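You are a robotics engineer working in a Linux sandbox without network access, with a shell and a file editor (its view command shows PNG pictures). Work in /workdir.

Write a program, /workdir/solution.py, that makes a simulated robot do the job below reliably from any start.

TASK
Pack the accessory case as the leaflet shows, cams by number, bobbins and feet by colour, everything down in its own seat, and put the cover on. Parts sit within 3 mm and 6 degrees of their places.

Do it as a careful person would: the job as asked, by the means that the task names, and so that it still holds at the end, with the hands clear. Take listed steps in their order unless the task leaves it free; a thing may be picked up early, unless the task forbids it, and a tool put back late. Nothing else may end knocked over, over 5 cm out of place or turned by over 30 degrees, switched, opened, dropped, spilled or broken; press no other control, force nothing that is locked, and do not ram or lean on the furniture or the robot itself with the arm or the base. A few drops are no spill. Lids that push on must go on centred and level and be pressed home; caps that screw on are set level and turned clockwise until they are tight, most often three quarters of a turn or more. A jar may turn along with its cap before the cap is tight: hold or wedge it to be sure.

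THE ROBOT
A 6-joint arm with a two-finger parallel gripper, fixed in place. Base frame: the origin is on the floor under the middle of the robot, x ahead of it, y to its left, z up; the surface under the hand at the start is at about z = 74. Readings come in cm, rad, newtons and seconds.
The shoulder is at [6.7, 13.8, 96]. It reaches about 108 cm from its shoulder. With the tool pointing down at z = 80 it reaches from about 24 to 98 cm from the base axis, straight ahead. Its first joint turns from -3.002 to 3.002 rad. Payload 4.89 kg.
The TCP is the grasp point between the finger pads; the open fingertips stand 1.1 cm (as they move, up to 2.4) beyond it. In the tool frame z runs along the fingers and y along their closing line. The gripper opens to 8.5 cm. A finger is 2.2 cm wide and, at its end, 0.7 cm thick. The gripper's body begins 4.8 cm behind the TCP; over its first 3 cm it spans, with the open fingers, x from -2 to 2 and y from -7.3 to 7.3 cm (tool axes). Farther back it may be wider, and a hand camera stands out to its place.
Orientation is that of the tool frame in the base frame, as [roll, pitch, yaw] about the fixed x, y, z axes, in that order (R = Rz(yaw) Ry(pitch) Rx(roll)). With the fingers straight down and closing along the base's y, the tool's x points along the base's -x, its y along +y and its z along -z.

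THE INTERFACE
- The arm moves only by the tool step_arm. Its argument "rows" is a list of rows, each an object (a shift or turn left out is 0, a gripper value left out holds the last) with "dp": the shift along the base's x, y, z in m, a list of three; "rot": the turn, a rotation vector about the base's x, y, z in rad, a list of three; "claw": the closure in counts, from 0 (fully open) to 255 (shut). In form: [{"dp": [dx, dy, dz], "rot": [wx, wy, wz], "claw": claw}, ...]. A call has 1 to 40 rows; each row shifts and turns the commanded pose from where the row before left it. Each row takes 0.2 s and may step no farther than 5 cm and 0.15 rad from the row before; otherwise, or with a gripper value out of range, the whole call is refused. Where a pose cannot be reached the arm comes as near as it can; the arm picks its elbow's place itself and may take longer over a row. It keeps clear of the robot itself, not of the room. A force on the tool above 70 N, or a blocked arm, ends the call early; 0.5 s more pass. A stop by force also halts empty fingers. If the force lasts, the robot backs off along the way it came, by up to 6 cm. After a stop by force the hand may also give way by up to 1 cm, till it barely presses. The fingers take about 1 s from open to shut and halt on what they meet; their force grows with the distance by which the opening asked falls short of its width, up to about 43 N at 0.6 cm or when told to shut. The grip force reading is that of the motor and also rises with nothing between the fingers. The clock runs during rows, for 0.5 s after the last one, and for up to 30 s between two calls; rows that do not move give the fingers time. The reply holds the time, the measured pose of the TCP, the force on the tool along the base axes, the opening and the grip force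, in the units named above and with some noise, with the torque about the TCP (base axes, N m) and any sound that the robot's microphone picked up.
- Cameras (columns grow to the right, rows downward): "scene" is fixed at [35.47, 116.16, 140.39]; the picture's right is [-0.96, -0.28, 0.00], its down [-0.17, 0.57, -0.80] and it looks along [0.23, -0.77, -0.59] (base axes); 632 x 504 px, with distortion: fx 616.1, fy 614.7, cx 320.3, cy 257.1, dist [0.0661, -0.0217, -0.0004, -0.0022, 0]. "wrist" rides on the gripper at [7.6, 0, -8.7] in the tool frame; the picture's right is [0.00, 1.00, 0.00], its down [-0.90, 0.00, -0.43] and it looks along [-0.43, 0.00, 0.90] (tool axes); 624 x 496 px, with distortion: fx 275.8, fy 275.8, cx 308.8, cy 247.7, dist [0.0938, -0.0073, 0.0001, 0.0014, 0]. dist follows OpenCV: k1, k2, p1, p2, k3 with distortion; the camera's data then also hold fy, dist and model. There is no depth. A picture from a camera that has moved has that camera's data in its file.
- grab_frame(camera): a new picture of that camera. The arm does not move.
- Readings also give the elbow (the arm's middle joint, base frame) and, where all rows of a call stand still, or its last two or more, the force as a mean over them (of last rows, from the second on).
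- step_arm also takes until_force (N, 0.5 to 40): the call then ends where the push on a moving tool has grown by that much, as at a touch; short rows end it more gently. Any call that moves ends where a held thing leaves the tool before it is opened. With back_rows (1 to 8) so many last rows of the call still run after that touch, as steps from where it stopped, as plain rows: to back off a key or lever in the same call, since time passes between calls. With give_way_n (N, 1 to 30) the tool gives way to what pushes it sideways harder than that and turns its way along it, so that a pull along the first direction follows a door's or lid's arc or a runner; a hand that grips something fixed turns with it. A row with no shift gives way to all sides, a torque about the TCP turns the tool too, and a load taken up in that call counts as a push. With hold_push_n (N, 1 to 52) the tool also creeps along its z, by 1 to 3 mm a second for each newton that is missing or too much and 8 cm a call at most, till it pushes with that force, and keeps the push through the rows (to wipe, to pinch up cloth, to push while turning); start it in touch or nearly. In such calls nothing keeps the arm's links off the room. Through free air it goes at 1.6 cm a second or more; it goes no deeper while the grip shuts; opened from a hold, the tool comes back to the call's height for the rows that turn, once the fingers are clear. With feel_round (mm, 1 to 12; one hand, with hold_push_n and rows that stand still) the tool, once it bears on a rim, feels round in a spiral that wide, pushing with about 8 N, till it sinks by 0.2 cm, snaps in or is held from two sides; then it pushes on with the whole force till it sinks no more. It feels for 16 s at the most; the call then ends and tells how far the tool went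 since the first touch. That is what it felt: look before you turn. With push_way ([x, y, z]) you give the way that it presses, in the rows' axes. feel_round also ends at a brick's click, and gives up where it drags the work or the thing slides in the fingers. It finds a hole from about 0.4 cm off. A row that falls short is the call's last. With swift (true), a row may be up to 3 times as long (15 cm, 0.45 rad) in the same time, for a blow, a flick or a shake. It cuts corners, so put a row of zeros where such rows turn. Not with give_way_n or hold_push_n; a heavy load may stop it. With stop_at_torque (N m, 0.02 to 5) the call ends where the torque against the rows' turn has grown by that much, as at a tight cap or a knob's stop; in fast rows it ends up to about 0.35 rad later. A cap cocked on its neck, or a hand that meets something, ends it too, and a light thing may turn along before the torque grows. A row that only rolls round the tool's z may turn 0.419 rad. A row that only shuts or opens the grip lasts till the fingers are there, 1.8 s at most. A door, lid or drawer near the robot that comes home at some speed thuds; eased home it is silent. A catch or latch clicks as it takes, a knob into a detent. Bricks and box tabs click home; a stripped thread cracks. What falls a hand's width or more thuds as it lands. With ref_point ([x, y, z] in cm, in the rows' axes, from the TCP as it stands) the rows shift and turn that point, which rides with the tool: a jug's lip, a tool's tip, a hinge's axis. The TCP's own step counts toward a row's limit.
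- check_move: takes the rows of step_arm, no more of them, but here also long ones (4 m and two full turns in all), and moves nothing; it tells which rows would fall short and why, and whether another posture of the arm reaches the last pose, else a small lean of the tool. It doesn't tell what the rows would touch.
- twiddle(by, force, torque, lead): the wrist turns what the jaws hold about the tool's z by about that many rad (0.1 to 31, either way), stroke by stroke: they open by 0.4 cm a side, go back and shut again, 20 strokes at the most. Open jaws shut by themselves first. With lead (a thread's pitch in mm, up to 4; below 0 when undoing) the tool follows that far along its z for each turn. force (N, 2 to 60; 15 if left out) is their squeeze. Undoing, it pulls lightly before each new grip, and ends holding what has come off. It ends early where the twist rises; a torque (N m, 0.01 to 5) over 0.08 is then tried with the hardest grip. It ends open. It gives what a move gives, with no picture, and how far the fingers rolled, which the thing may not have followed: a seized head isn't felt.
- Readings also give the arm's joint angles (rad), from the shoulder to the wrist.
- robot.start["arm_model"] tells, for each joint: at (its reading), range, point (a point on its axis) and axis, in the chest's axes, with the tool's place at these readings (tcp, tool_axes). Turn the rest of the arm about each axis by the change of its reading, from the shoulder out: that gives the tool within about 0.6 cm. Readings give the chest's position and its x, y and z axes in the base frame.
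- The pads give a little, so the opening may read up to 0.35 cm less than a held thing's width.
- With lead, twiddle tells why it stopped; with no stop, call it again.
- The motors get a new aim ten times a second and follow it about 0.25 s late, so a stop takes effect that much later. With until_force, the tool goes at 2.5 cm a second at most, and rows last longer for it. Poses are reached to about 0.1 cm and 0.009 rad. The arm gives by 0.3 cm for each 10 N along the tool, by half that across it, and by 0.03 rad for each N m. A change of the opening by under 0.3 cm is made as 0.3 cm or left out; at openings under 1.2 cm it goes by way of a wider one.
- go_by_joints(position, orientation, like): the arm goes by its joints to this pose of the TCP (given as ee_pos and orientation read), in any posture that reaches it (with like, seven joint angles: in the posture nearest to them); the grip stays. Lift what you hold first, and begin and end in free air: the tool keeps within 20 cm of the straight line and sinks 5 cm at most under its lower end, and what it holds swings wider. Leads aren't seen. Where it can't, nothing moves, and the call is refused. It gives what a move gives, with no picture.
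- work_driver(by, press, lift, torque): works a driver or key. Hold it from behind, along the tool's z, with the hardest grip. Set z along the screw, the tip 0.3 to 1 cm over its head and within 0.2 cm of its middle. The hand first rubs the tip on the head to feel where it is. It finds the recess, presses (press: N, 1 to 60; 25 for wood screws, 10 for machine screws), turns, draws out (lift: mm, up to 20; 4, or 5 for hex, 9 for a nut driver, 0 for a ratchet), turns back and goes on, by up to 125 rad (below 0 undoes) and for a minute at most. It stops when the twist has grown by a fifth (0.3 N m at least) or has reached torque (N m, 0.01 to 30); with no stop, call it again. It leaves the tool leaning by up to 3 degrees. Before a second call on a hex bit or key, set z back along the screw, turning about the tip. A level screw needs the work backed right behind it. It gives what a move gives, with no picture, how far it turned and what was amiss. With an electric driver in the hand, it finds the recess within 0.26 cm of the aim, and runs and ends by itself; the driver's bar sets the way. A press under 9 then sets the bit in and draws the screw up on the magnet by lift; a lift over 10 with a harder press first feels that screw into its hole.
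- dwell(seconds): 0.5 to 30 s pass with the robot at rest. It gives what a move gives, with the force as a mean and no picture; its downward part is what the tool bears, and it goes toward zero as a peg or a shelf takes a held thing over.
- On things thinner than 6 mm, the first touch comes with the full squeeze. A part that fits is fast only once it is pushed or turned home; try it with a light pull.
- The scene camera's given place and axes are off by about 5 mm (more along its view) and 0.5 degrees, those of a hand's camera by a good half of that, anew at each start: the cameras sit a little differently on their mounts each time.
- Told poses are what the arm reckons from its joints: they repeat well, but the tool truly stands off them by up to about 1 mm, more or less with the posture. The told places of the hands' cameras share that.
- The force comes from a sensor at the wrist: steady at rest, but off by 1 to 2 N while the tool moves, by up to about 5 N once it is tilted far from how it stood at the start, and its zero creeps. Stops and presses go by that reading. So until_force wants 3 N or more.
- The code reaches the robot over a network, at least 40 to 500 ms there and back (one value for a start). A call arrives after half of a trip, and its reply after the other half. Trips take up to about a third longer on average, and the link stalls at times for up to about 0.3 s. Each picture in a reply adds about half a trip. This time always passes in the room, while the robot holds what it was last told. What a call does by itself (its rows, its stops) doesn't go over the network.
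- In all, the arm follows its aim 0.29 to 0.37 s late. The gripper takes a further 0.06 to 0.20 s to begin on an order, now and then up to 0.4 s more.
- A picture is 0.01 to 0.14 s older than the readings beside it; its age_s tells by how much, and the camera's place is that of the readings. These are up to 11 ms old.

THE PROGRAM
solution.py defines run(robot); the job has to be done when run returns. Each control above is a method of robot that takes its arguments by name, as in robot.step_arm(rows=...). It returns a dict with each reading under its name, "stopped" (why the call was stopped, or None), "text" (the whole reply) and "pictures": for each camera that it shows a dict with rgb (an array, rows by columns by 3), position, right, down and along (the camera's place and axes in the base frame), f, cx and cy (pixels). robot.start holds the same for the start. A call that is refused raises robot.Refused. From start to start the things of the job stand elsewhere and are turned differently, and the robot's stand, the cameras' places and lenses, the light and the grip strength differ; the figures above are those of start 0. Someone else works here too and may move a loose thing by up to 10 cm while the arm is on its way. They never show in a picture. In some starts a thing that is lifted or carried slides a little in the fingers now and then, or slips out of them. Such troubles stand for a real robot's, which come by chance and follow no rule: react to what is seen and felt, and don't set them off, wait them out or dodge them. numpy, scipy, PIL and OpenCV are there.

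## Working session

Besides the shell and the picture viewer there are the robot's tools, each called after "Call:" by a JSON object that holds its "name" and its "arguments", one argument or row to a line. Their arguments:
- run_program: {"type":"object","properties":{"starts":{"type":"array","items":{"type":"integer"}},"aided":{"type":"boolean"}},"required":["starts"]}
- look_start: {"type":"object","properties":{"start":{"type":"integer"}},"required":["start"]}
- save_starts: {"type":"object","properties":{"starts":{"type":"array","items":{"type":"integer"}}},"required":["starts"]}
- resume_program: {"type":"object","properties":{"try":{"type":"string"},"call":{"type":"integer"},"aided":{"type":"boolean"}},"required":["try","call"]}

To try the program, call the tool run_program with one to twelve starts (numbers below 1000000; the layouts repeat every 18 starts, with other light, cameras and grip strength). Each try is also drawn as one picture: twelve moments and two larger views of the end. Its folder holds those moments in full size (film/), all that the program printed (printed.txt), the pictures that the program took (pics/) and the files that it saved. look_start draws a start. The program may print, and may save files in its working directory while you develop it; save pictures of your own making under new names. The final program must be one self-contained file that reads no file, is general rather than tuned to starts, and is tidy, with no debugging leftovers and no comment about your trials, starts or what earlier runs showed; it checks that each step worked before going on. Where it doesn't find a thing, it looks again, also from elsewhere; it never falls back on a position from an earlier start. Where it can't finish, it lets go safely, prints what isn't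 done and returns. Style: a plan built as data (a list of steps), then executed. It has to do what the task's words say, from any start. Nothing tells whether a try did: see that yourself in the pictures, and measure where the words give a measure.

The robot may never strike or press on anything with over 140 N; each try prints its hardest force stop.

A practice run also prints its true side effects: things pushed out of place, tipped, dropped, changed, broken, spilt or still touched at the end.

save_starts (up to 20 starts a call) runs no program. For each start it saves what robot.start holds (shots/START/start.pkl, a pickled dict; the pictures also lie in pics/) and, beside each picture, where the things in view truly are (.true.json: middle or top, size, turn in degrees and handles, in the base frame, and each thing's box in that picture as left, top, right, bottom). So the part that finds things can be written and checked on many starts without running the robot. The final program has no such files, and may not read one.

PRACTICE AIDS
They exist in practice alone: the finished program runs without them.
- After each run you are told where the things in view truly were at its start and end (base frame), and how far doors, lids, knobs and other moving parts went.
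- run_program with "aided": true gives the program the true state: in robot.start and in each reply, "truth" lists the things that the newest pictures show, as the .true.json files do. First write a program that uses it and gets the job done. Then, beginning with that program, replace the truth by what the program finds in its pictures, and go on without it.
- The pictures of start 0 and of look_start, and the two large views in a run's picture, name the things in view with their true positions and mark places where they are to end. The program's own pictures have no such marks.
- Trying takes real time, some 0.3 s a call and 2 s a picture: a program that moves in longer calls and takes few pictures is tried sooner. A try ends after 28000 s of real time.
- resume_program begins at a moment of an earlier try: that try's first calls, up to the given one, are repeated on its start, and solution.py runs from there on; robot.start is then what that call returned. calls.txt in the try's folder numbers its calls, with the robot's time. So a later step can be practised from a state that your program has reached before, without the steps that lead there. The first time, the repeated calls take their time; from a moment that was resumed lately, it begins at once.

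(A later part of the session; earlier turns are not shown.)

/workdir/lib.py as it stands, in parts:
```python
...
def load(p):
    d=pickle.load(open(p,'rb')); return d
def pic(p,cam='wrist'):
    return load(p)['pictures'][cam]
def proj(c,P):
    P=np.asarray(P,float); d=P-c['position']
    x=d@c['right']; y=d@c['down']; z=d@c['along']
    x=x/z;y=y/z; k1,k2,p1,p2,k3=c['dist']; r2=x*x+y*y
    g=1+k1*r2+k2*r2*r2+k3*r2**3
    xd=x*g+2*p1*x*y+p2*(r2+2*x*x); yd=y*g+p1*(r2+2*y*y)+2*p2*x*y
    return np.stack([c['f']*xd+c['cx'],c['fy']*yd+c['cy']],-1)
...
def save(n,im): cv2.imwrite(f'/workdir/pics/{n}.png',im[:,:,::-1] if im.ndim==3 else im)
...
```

View /workdir/pics/t.png

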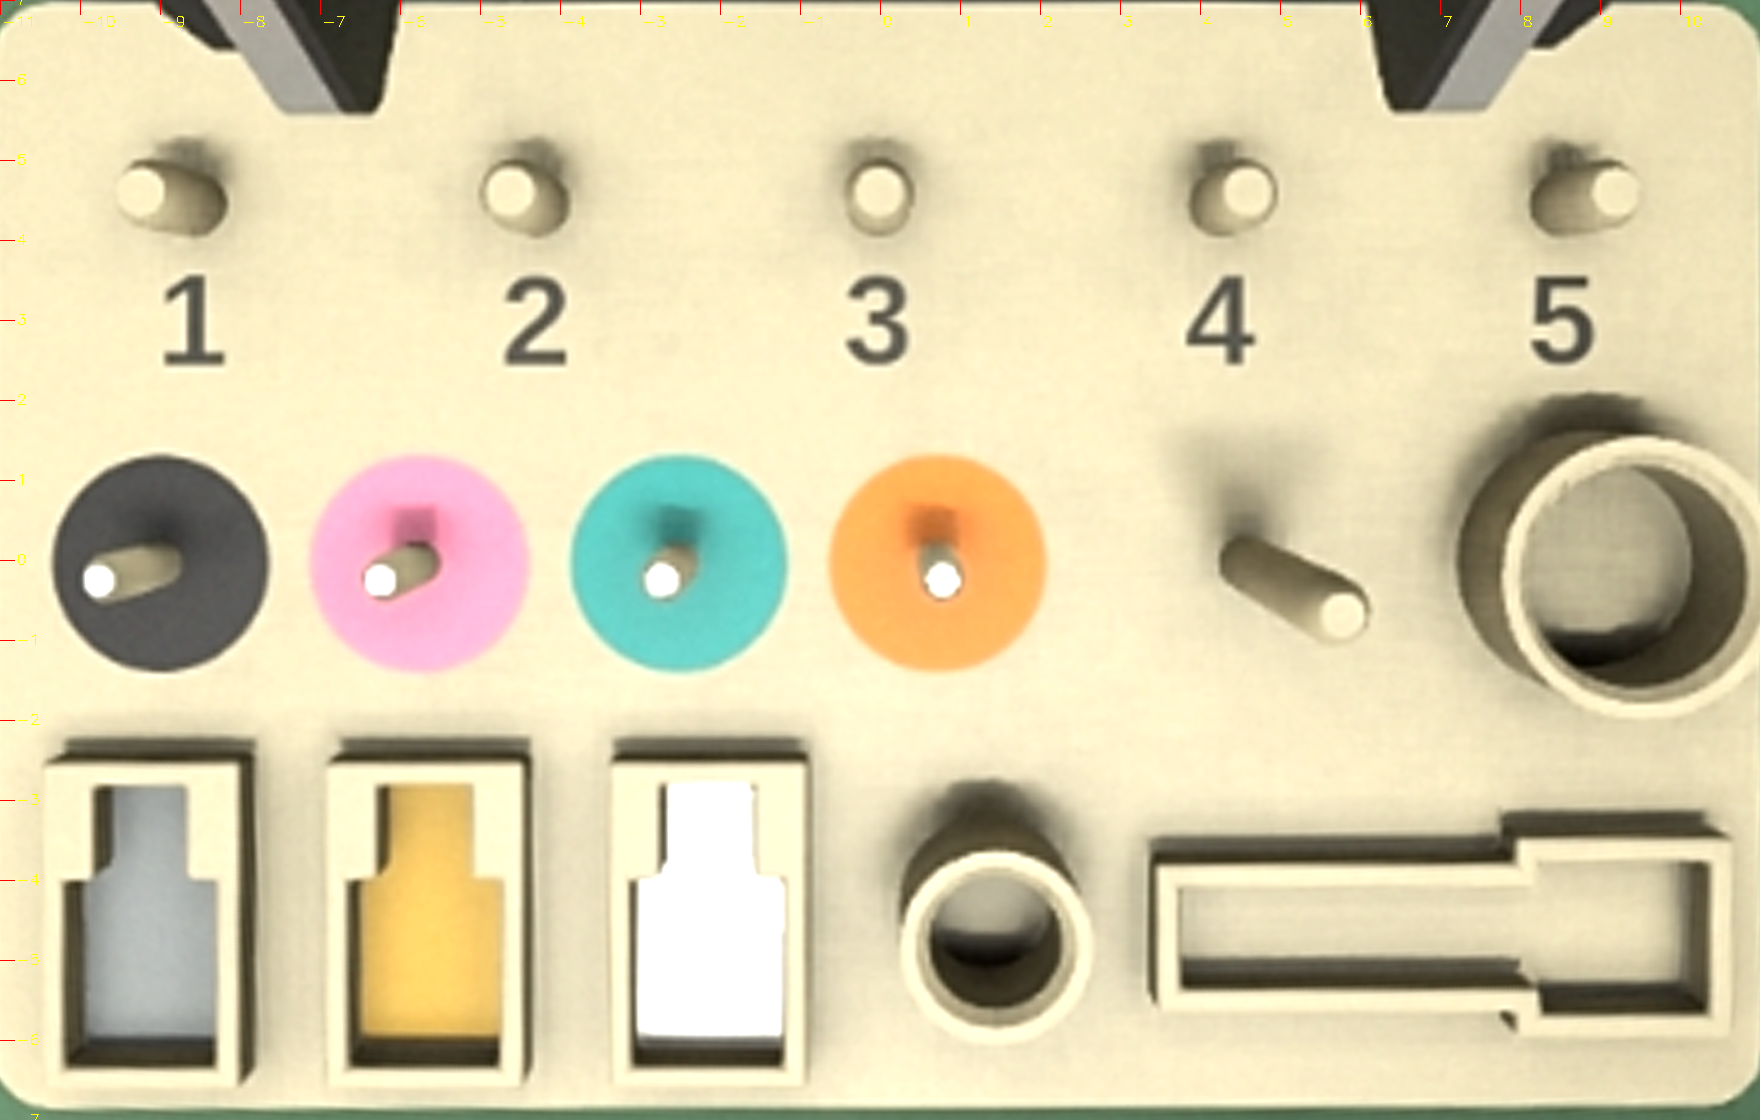

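View /workdir/pics/t2.png

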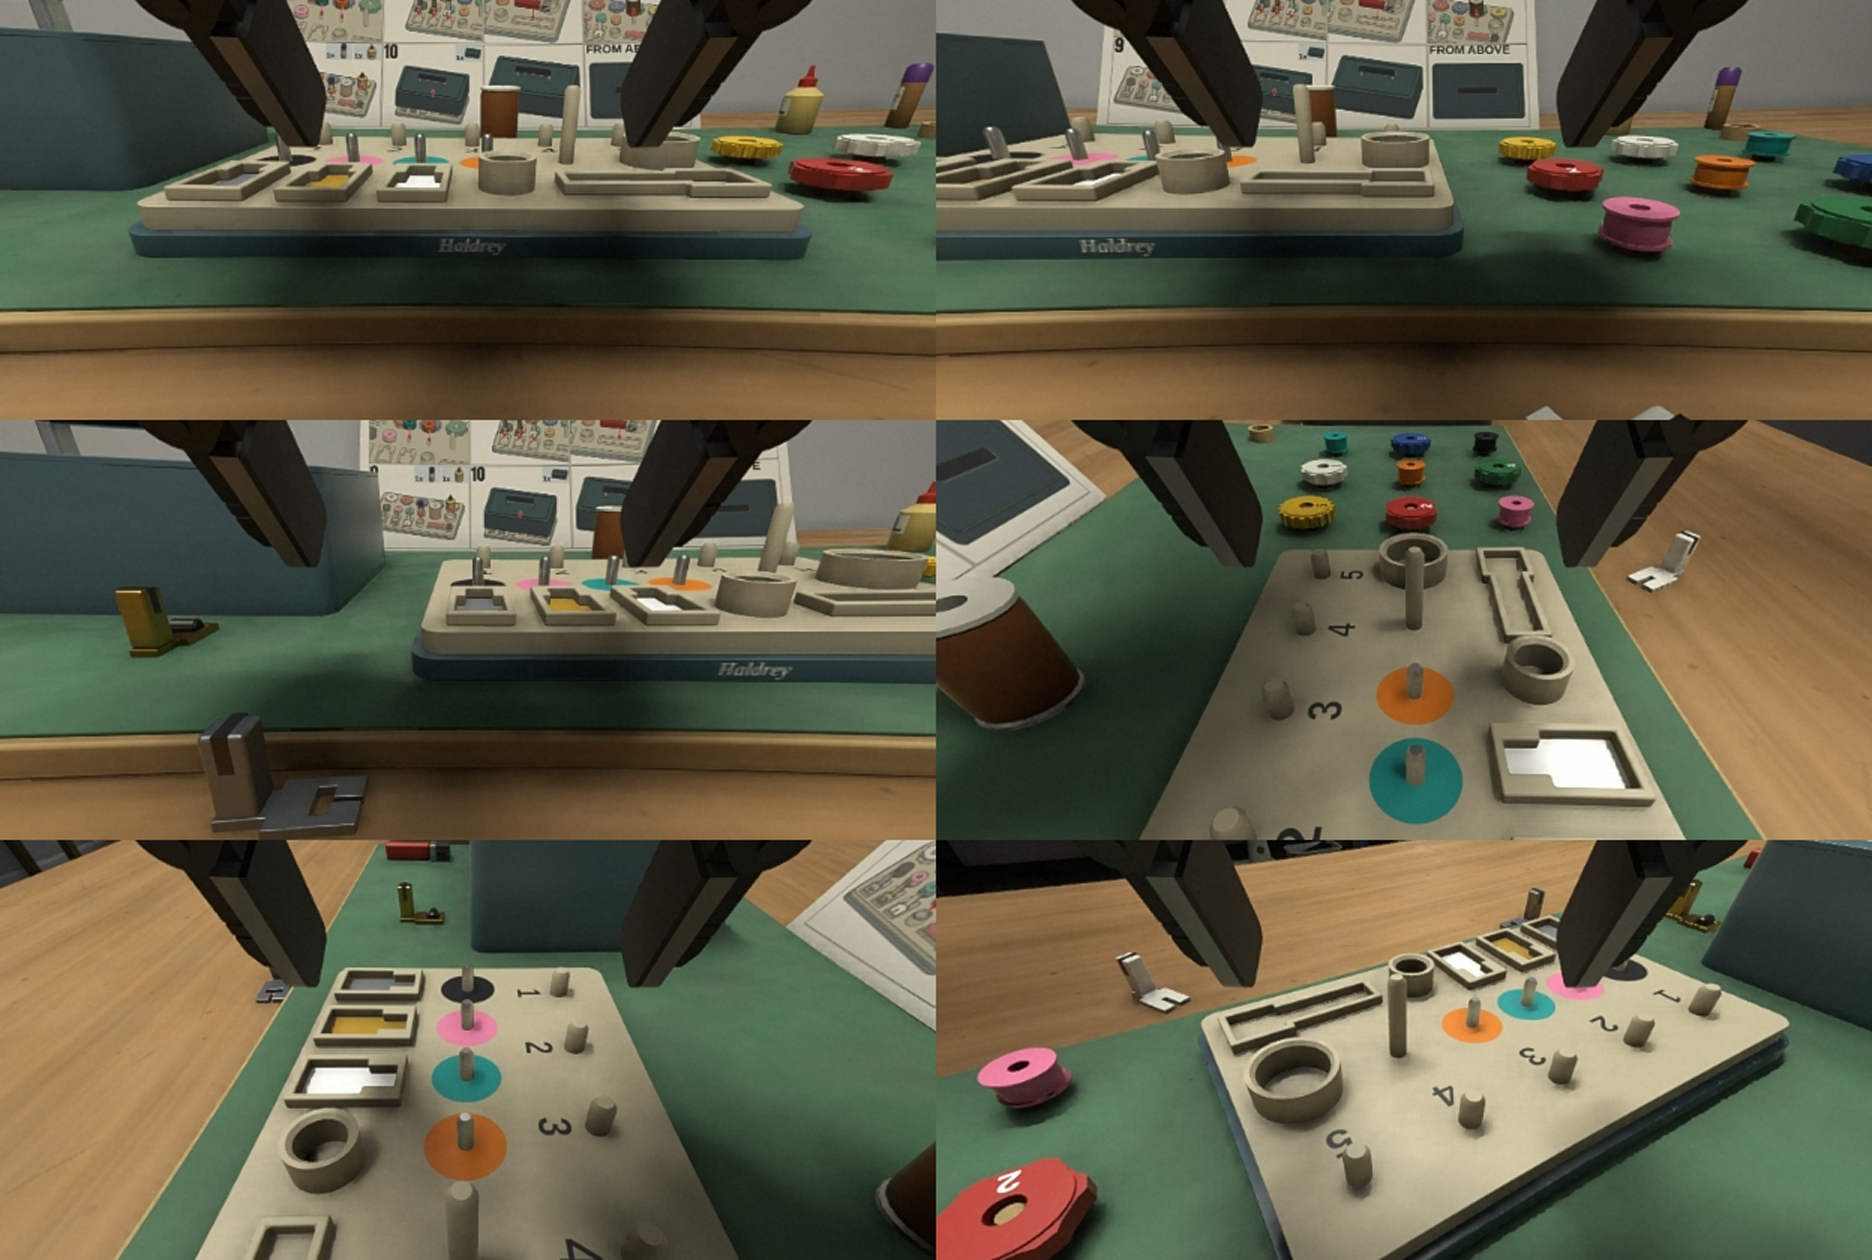

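```bash
cd /workdir; python3 -c "
from lib import *
def crop(n,T,s,f=2.6):
    c=pic(f'runs/005_start0/{n}.pkl'); u,v=proj(c,T)
    im=cv2.getRectSubPix(c['rgb'],(s,s),(float(u),float(v)))
    im=np.clip(im*(130/np.percentile(im,85)),0,255).astype(np.uint8)
    return cv2.resize(cv2.rotate(im,cv2.ROTATE_180),(312,312),interpolation=cv2.INTER_CUBIC)
L=[crop(f'oil{k}',(82.1,12,77.8),130) for k in range(4)]+[crop(f'tube{k}',(83.7,2.8,77.8),130) for k in range(4)]+[crop(f'reel{k}',(78.3,36.9,77.3),130) for k in range(4)]
L+=[crop(f'race{k}',(59.5,73.5,75.9),140) for k in range(6)]+[crop(f'roll{k}',(61,59.5,76.4),90) for k in range(6)]
save('t',np.vstack([np.hstack(L[i:i+6]) for i in range(0,24,6)]))
ims=[cv2.rotate(pic(f'runs/005_start0/{k}.pkl')['rgb'],cv2.ROTATE_180)[50:450] for k in ('cover0','cover1','cover2','cover3','cams0','lowc2','f100','f200','f255')]
save('t2',np.vstack([np.hstack(ims[i:i+3]) for i in (0,3,6)]))
"
```

```text
(no output)
```

View /workdir/pics/t.png

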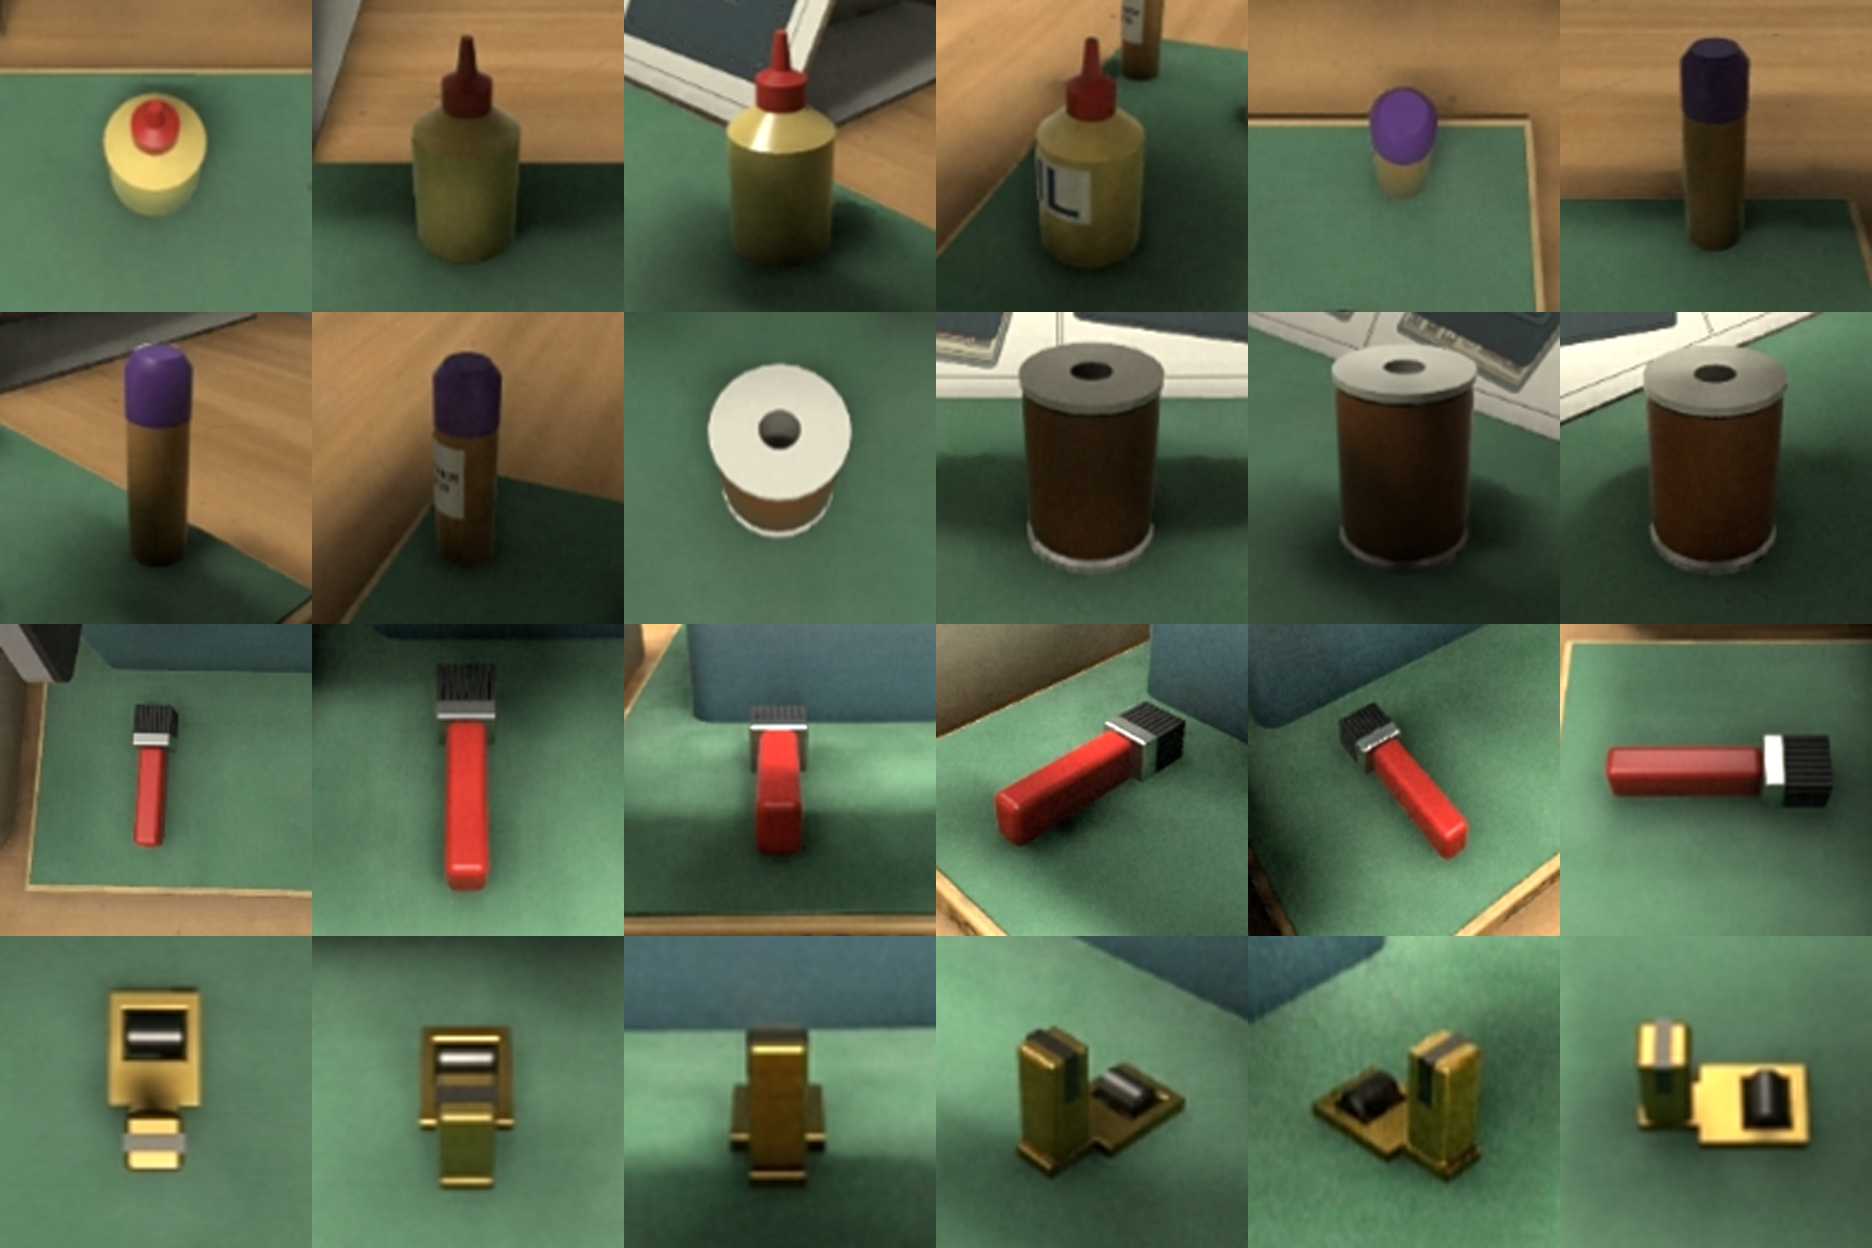

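View /workdir/pics/t2.png

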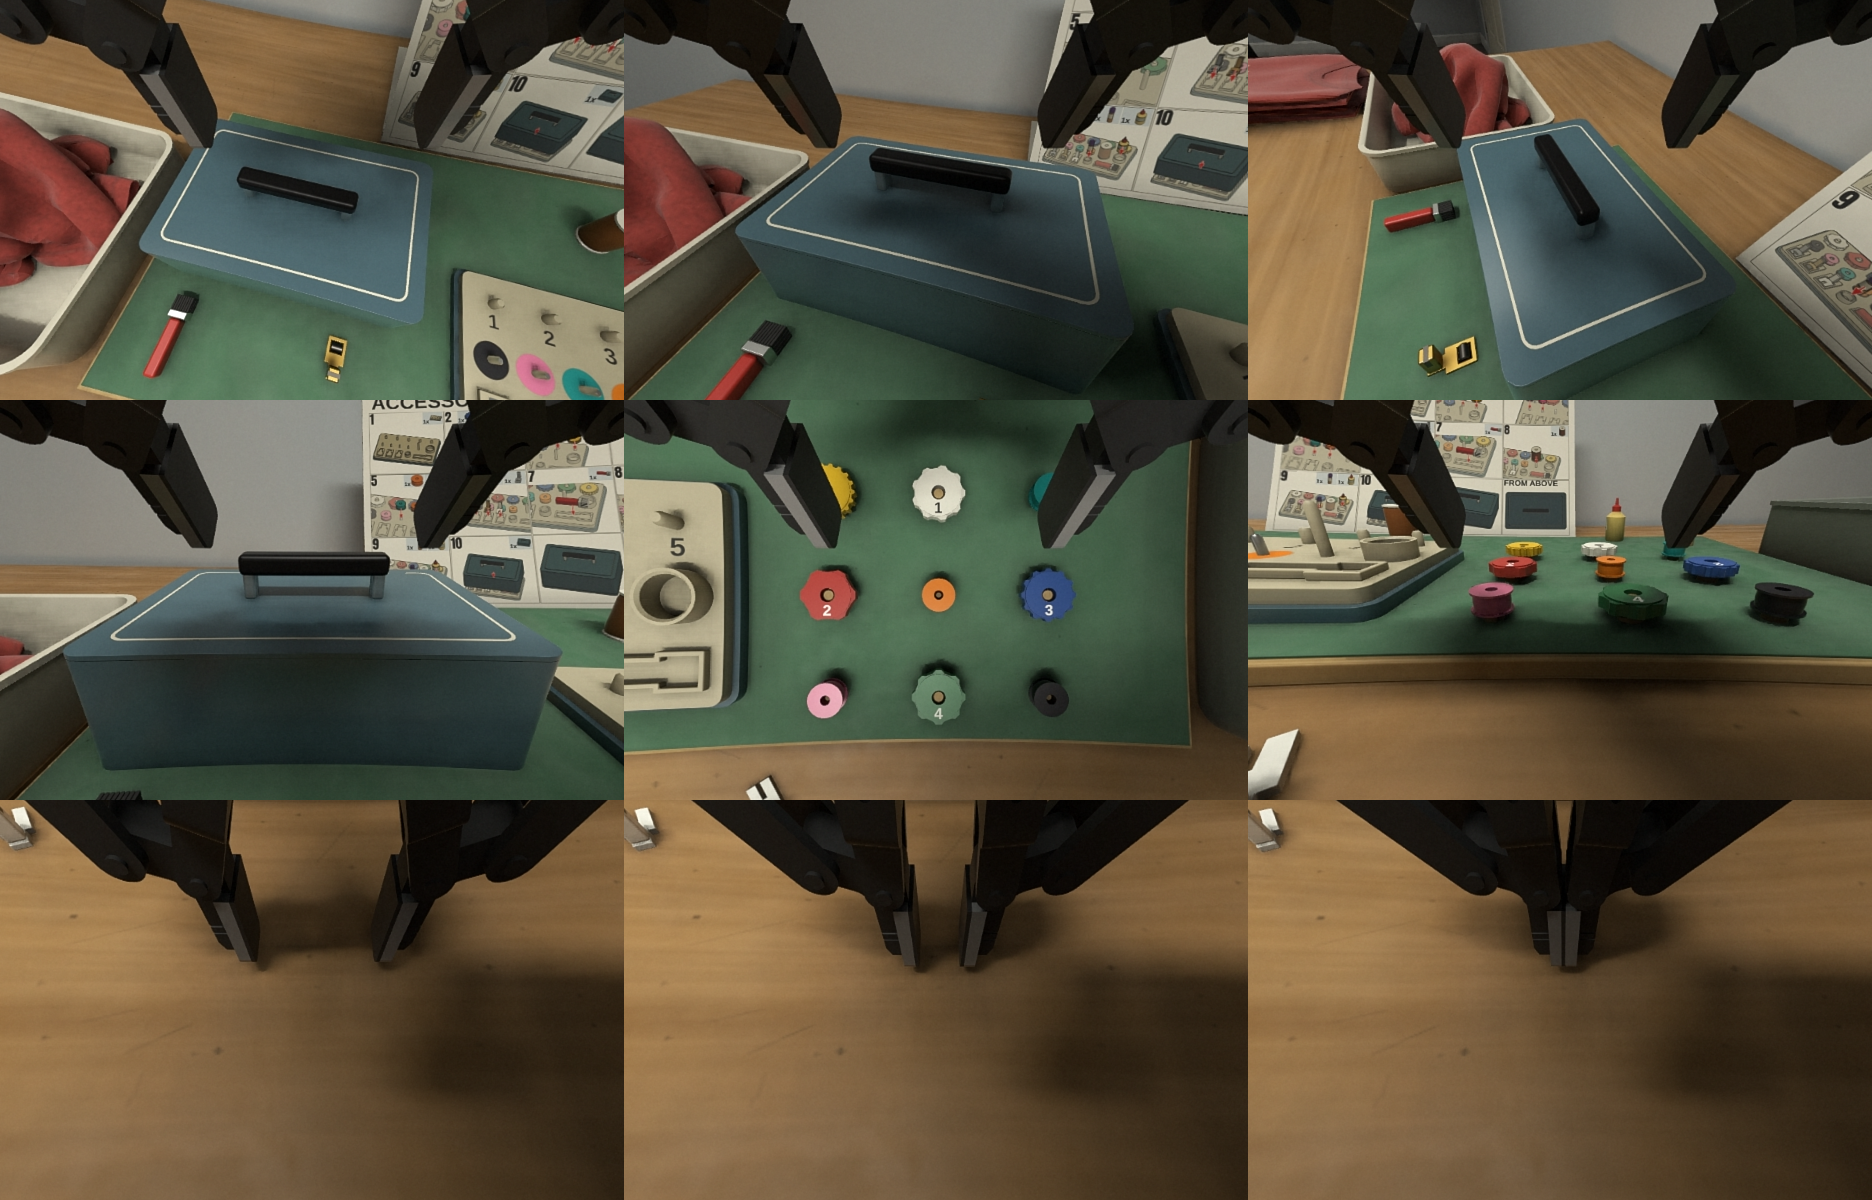

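```bash
cd /workdir; python3 -c "
from lib import *
import glob
from scipy.spatial.transform import Rotation as Rot
np.set_printoptions(precision=4,suppress=True,linewidth=150)
def mount(d):
    c=d['pictures']['wrist'];R=Rot.from_euler('xyz',d['orientation']).as_matrix()
    C=np.c_[c['right'],c['down'],c['along']]
    M=R.T@C
    N=np.array([[0,1,0],[-.9026,0,-.4305],[-.4305,0,.9026]]).T
    return np.r_[R.T@(c['position']-d['ee_pos']),Rot.from_matrix(N.T@M).as_rotvec()]
for run in ('003','004','005'):
    X=np.array([mount(load(f)) for f in glob.glob(f'runs/{run}_start0/*.pkl') if 'ee_pos' in load(f)] or [np.zeros(6)])
    print(X.mean(0),X.std(0),len(X))
print(load('runs/005_start0/c1.pkl').keys(),load('runs/005_start0/c1.pkl')['text'])
for s in range(18):
    d=load(f'shots/{s}/start.pkl');c=d['pictures']['wrist'];print(mount(d),c['f'],c['fy'],c['cx'],c['cy'],c['dist'])
"
```

```text
[0. 0. 0. 0. 0. 0.] [0. 0. 0. 0. 0. 0.] 1
[0. 0. 0. 0. 0. 0.] [0. 0. 0. 0. 0. 0.] 1
[0. 0. 0. 0. 0. 0.] [0. 0. 0. 0. 0. 0.] 1
dict_keys(['stopped', 'text', 'taken', 'truth', 'pictures']) taken
[ 7.55    0.0121 -8.74    0.0002  0.0003 -0.0006] 275.8 275.8 308.8 247.7 [ 0.0938 -0.0073  0.0001  0.0014  0.    ]
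[ 7.67    0.0393 -8.77    0.0011  0.0004  0.001 ] 275.8 275.8 308.8 247.7 [ 0.0938 -0.0073  0.0001  0.0014  0.    ]
[ 7.59    0.0273 -8.73   -0.0004 -0.0021 -0.0006] 275.8 275.8 308.8 247.7 [ 0.0938 -0.0073  0.0001  0.0014  0.    ]
[ 7.58   -0.0467 -8.75    0.001   0.0002 -0.0009] 275.8 275.8 308.8 247.7 [ 0.0938 -0.0073  0.0001  0.0014  0.    ]
[ 7.6775  0.0274 -8.7346  0.001  -0.002  -0.0002] 275.8 275.8 308.8 247.7 [ 0.0938 -0.0073  0.0001  0.0014  0.    ]
[ 7.62   -0.0621 -8.78    0.0011  0.0016  0.0001] 275.8 275.8 308.8 247.7 [ 0.0938 -0.0073  0.0001  0.0014  0.    ]
[ 7.5826 -0.0227 -8.7452  0.0003 -0.0001 -0.0027] 275.8 275.8 308.8 247.7 [ 0.0938 -0.0073  0.0001  0.0014  0.    ]
[ 7.67    0.0183 -8.75    0.0008 -0.001   0.0005] 275.8 275.8 308.8 247.7 [ 0.0938 -0.0073  0.0001  0.0014  0.    ]
[ 7.66   -0.0317 -8.73    0.0013 -0.0001  0.    ] 275.8 275.8 308.8 247.7 [ 0.0938 -0.0073  0.0001  0.0014  0.    ]
[ 7.66    0.0507 -8.79   -0.0007 -0.0003 -0.0004] 275.8 275.8 308.8 247.7 [ 0.0938 -0.0073  0.0001  0.0014  0.    ]
[ 7.6938  0.0681 -8.753   0.0008 -0.0016 -0.0005] 275.8 275.8 308.8 247.7 [ 0.0938 -0.0073  0.0001  0.0014  0.    ]
[ 7.5999  0.0385 -8.75   -0.0009 -0.0007  0.001 ] 275.8 275.8 308.8 247.7 [ 0.0938 -0.0073  0.0001  0.0014  0.    ]
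[ 7.65    0.0392 -8.7601 -0.0004  0.0002 -0.0004] 275.8 275.8 308.8 247.7 [ 0.0938 -0.0073  0.0001  0.0014  0.    ]
[ 7.66   -0.0621 -8.77    0.0002 -0.0003  0.0009] 275.8 275.8 308.8 247.7 [ 0.0938 -0.0073  0.0001  0.0014  0.    ]
[ 7.6     0.0117 -8.73    0.0011  0.0011 -0.0023] 275.8 275.8 308.8 247.7 [ 0.0938 -0.0073  0.0001  0.0014  0.    ]
[ 7.61    0.0271 -8.77    0.0011 -0.     -0.0005] 275.8 275.8 308.8 247.7 [ 0.0938 -0.0073  0.0001  0.0014  0.    ]
[ 7.64   -0.0203 -8.75   -0.0003 -0.0021 -0.0013] 275.8 275.8 308.8 247.7 [ 0.0938 -0.0073  0.0001  0.0014  0.    ]
[ 7.6074  0.0512 -8.7547  0.0004  0.0002  0.0025] 275.8 275.8 308.8 247.7 [ 0.0938 -0.0073  0.0001  0.0014  0.    ]
```

Call:
{"name": "save_starts", "arguments": {
  "starts": [18,19,22,24,25,26,28,35,37,40,42,1000,1001,1002,5003,5004]
}}

```text
shots/18: start.pkl, pics/000_scene.true.json, pics/000_wrist.true.json
shots/19: start.pkl, pics/000_scene.true.json, pics/000_wrist.true.json
shots/22: start.pkl, pics/000_scene.true.json, pics/000_wrist.true.json
shots/24: start.pkl, pics/000_scene.true.json, pics/000_wrist.true.json
shots/25: start.pkl, pics/000_scene.true.json, pics/000_wrist.true.json
shots/26: start.pkl, pics/000_scene.true.json, pics/000_wrist.true.json
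shots/28: start.pkl, pics/000_scene.true.json, pics/000_wrist.true.json
shots/35: start.pkl, pics/000_scene.true.json, pics/000_wrist.true.json
shots/37: start.pkl, pics/000_scene.true.json, pics/000_wrist.true.json
shots/40: start.pkl, pics/000_scene.true.json, pics/000_wrist.true.json
shots/42: start.pkl, pics/000_scene.true.json, pics/000_wrist.true.json
shots/1000: start.pkl, pics/000_scene.true.json, pics/000_wrist.true.json
shots/1001: start.pkl, pics/000_scene.true.json, pics/000_wrist.true.json
shots/1002: start.pkl, pics/000_scene.true.json, pics/000_wrist.true.json
shots/5003: start.pkl, pics/000_scene.true.json, pics/000_wrist.true.json
shots/5004: start.pkl, pics/000_scene.true.json, pics/000_wrist.true.json
```

```bash
cd /workdir; python3 -c "
import pickle, json, numpy as np, cv2
def T(s):
    seen={}
    for cam in ['scene','wrist']:
        for t in json.load(open(f'shots/{s}/pics/000_{cam}.true.json'))['things']:
            seen[(t['name'],tuple(t['centre']))]=t
    return {(k,t['yaw'],t['tilt']) for k,t in seen.items()}
for s in [18, 19, 22, 24, 25, 26, 28, 35, 37, 40, 42, 1000, 1001, 1002, 5003, 5004]:
    d=pickle.load(open(f'shots/{s}/start.pkl','rb'));e=pickle.load(open(f'shots/{s%18}/start.pkl','rb'))
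    print(s,s%18,len(T(s)),T(s)-T(s%18),d['ee_pos'],e['ee_pos'],d['pictures']['scene']['position'],d['pictures']['wrist']['rgb'].mean((0,1)).round(),e['pictures']['wrist']['rgb'].mean((0,1)).round())
ims=[]
for s in [18, 19, 22, 24, 25, 26, 28, 35, 37, 40, 42, 1000, 1001, 1002, 5003, 5004]:
    d=pickle.load(open(f'shots/{s}/start.pkl','rb'))
    im=cv2.resize(d['pictures']['wrist']['rgb'][::-1,::-1,::-1],None,fx=.75,fy=.75,interpolation=cv2.INTER_AREA).copy();cv2.putText(im,str(s),(10,30),0,1,(0,255,255),2);ims.append(im)
cv2.imwrite('pics/t.png',np.vstack([np.hstack(ims[i:i+4]) for i in range(0,16,4)]))
"
```

```text
18 0 16 set() [55.67, 9.18, 100.14] [56.36, 10.92, 106.58] [ 13.65 101.46 146.65] [106.  87.  60.] [100.  91.  70.]
19 1 16 set() [54.76, 11.99, 99.35] [42.14, 26.99, 107.06] [ 14.58  71.42 149.03] [119. 102.  74.] [108.  89.  67.]
22 4 16 {(('zigzag foot', (61.5, 63.5, 76.4)), 134.0, 0), (('oiler', (88.4, 9.5, 75.2)), -88.0, 89)} [51.43, 35.45, 106.02] [40.12, 44.1, 102.7] [ 32.62 -34.09 138.94] [130. 111.  81.] [103.  82.  59.]
24 6 16 set() [39.76, 19.92, 103.26] [40.55, 25.7, 107.74] [ 40.59 -30.53 148.32] [105.  87.  62.] [90. 78. 61.]
25 7 16 {(('glide foot', (56.6, 50.9, 75.2)), 165.0, 0), (('zigzag foot', (56.4, 27.3, 75.5)), 101.0, 93)} [57.25, 20.43, 101.0] [46.07, -10.74, 107.2] [ 43.05 103.4  147.07] [120. 111.  89.] [89. 81. 64.]
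26 8 16 set() [12.92, 45.62, 100.91] [49.74, 26.45, 101.04] [ -2.02  97.47 149.53] [120.  97.  68.] [132. 109.  76.]
28 10 16 {(('roller foot', (58.1, 28.0, 75.2)), -67.0, 0)} [40.36, 42.28, 101.68] [55.24, 9.61, 108.93] [ 33.37 -25.69 150.3 ] [112.  96.  73.] [135. 118.  84.]
35 17 16 set() [24.7, 41.95, 99.87] [53.94, 15.17, 101.56] [ 13.22 -43.95 147.51] [108.  95.  72.] [112.  98.  71.]
37 1 16 set() [49.53, -20.73, 106.54] [42.14, 26.99, 107.06] [ 24.55  83.12 137.63] [105.  89.  70.] [108.  89.  67.]
40 4 16 set() [18.84, 53.3, 105.57] [40.12, 44.1, 102.7] [ 13.66 -31.72 143.1 ] [88. 75. 56.] [103.  82.  59.]
42 6 16 {(('glide foot', (62.2, 39.7, 75.2)), 146.0, 0), (('needle tube', (98.0, 9.6, 74.7)), -91.0, 90), (('roller foot', (67.9, 61.8, 76.4)), -48.0, 0)} [58.12, 10.67, 106.78] [40.55, 25.7, 107.74] [ 47.35  31.57 180.08] [126. 111.  80.] [90. 78. 61.]
1000 10 16 {(('roller foot', (58.1, 28.0, 75.2)), -67.0, 0)} [46.28, 37.87, 107.53] [55.24, 9.61, 108.93] [ 36.16 -39.58 135.12] [108.  92.  66.] [135. 118.  84.]
1001 11 16 {(('glide foot', (63.5, 30.4, 75.2)), -173.0, 0)} [35.15, 36.34, 100.66] [56.96, -20.48, 107.86] [ 28.45  88.64 136.9 ] [77. 66. 49.] [131. 110.  81.]
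1002 12 16 set() [48.24, -0.87, 99.75] [54.63, 13.38, 105.51] [ 36.78 -48.54 116.2 ] [99. 87. 67.] [114.  99.  71.]
5003 17 16 {(('glide foot', (50.6, 25.6, 75.2)), -119.0, 0)} [41.19, 32.02, 108.47] [53.94, 15.17, 101.56] [ 17.37 -35.95 158.43] [124. 102.  73.] [112.  98.  71.]
5004 0 16 set() [55.9, -15.67, 106.25] [56.36, 10.92, 106.58] [ 40.63  97.93 154.36] [93. 86. 70.] [100.  91.  70.]
```

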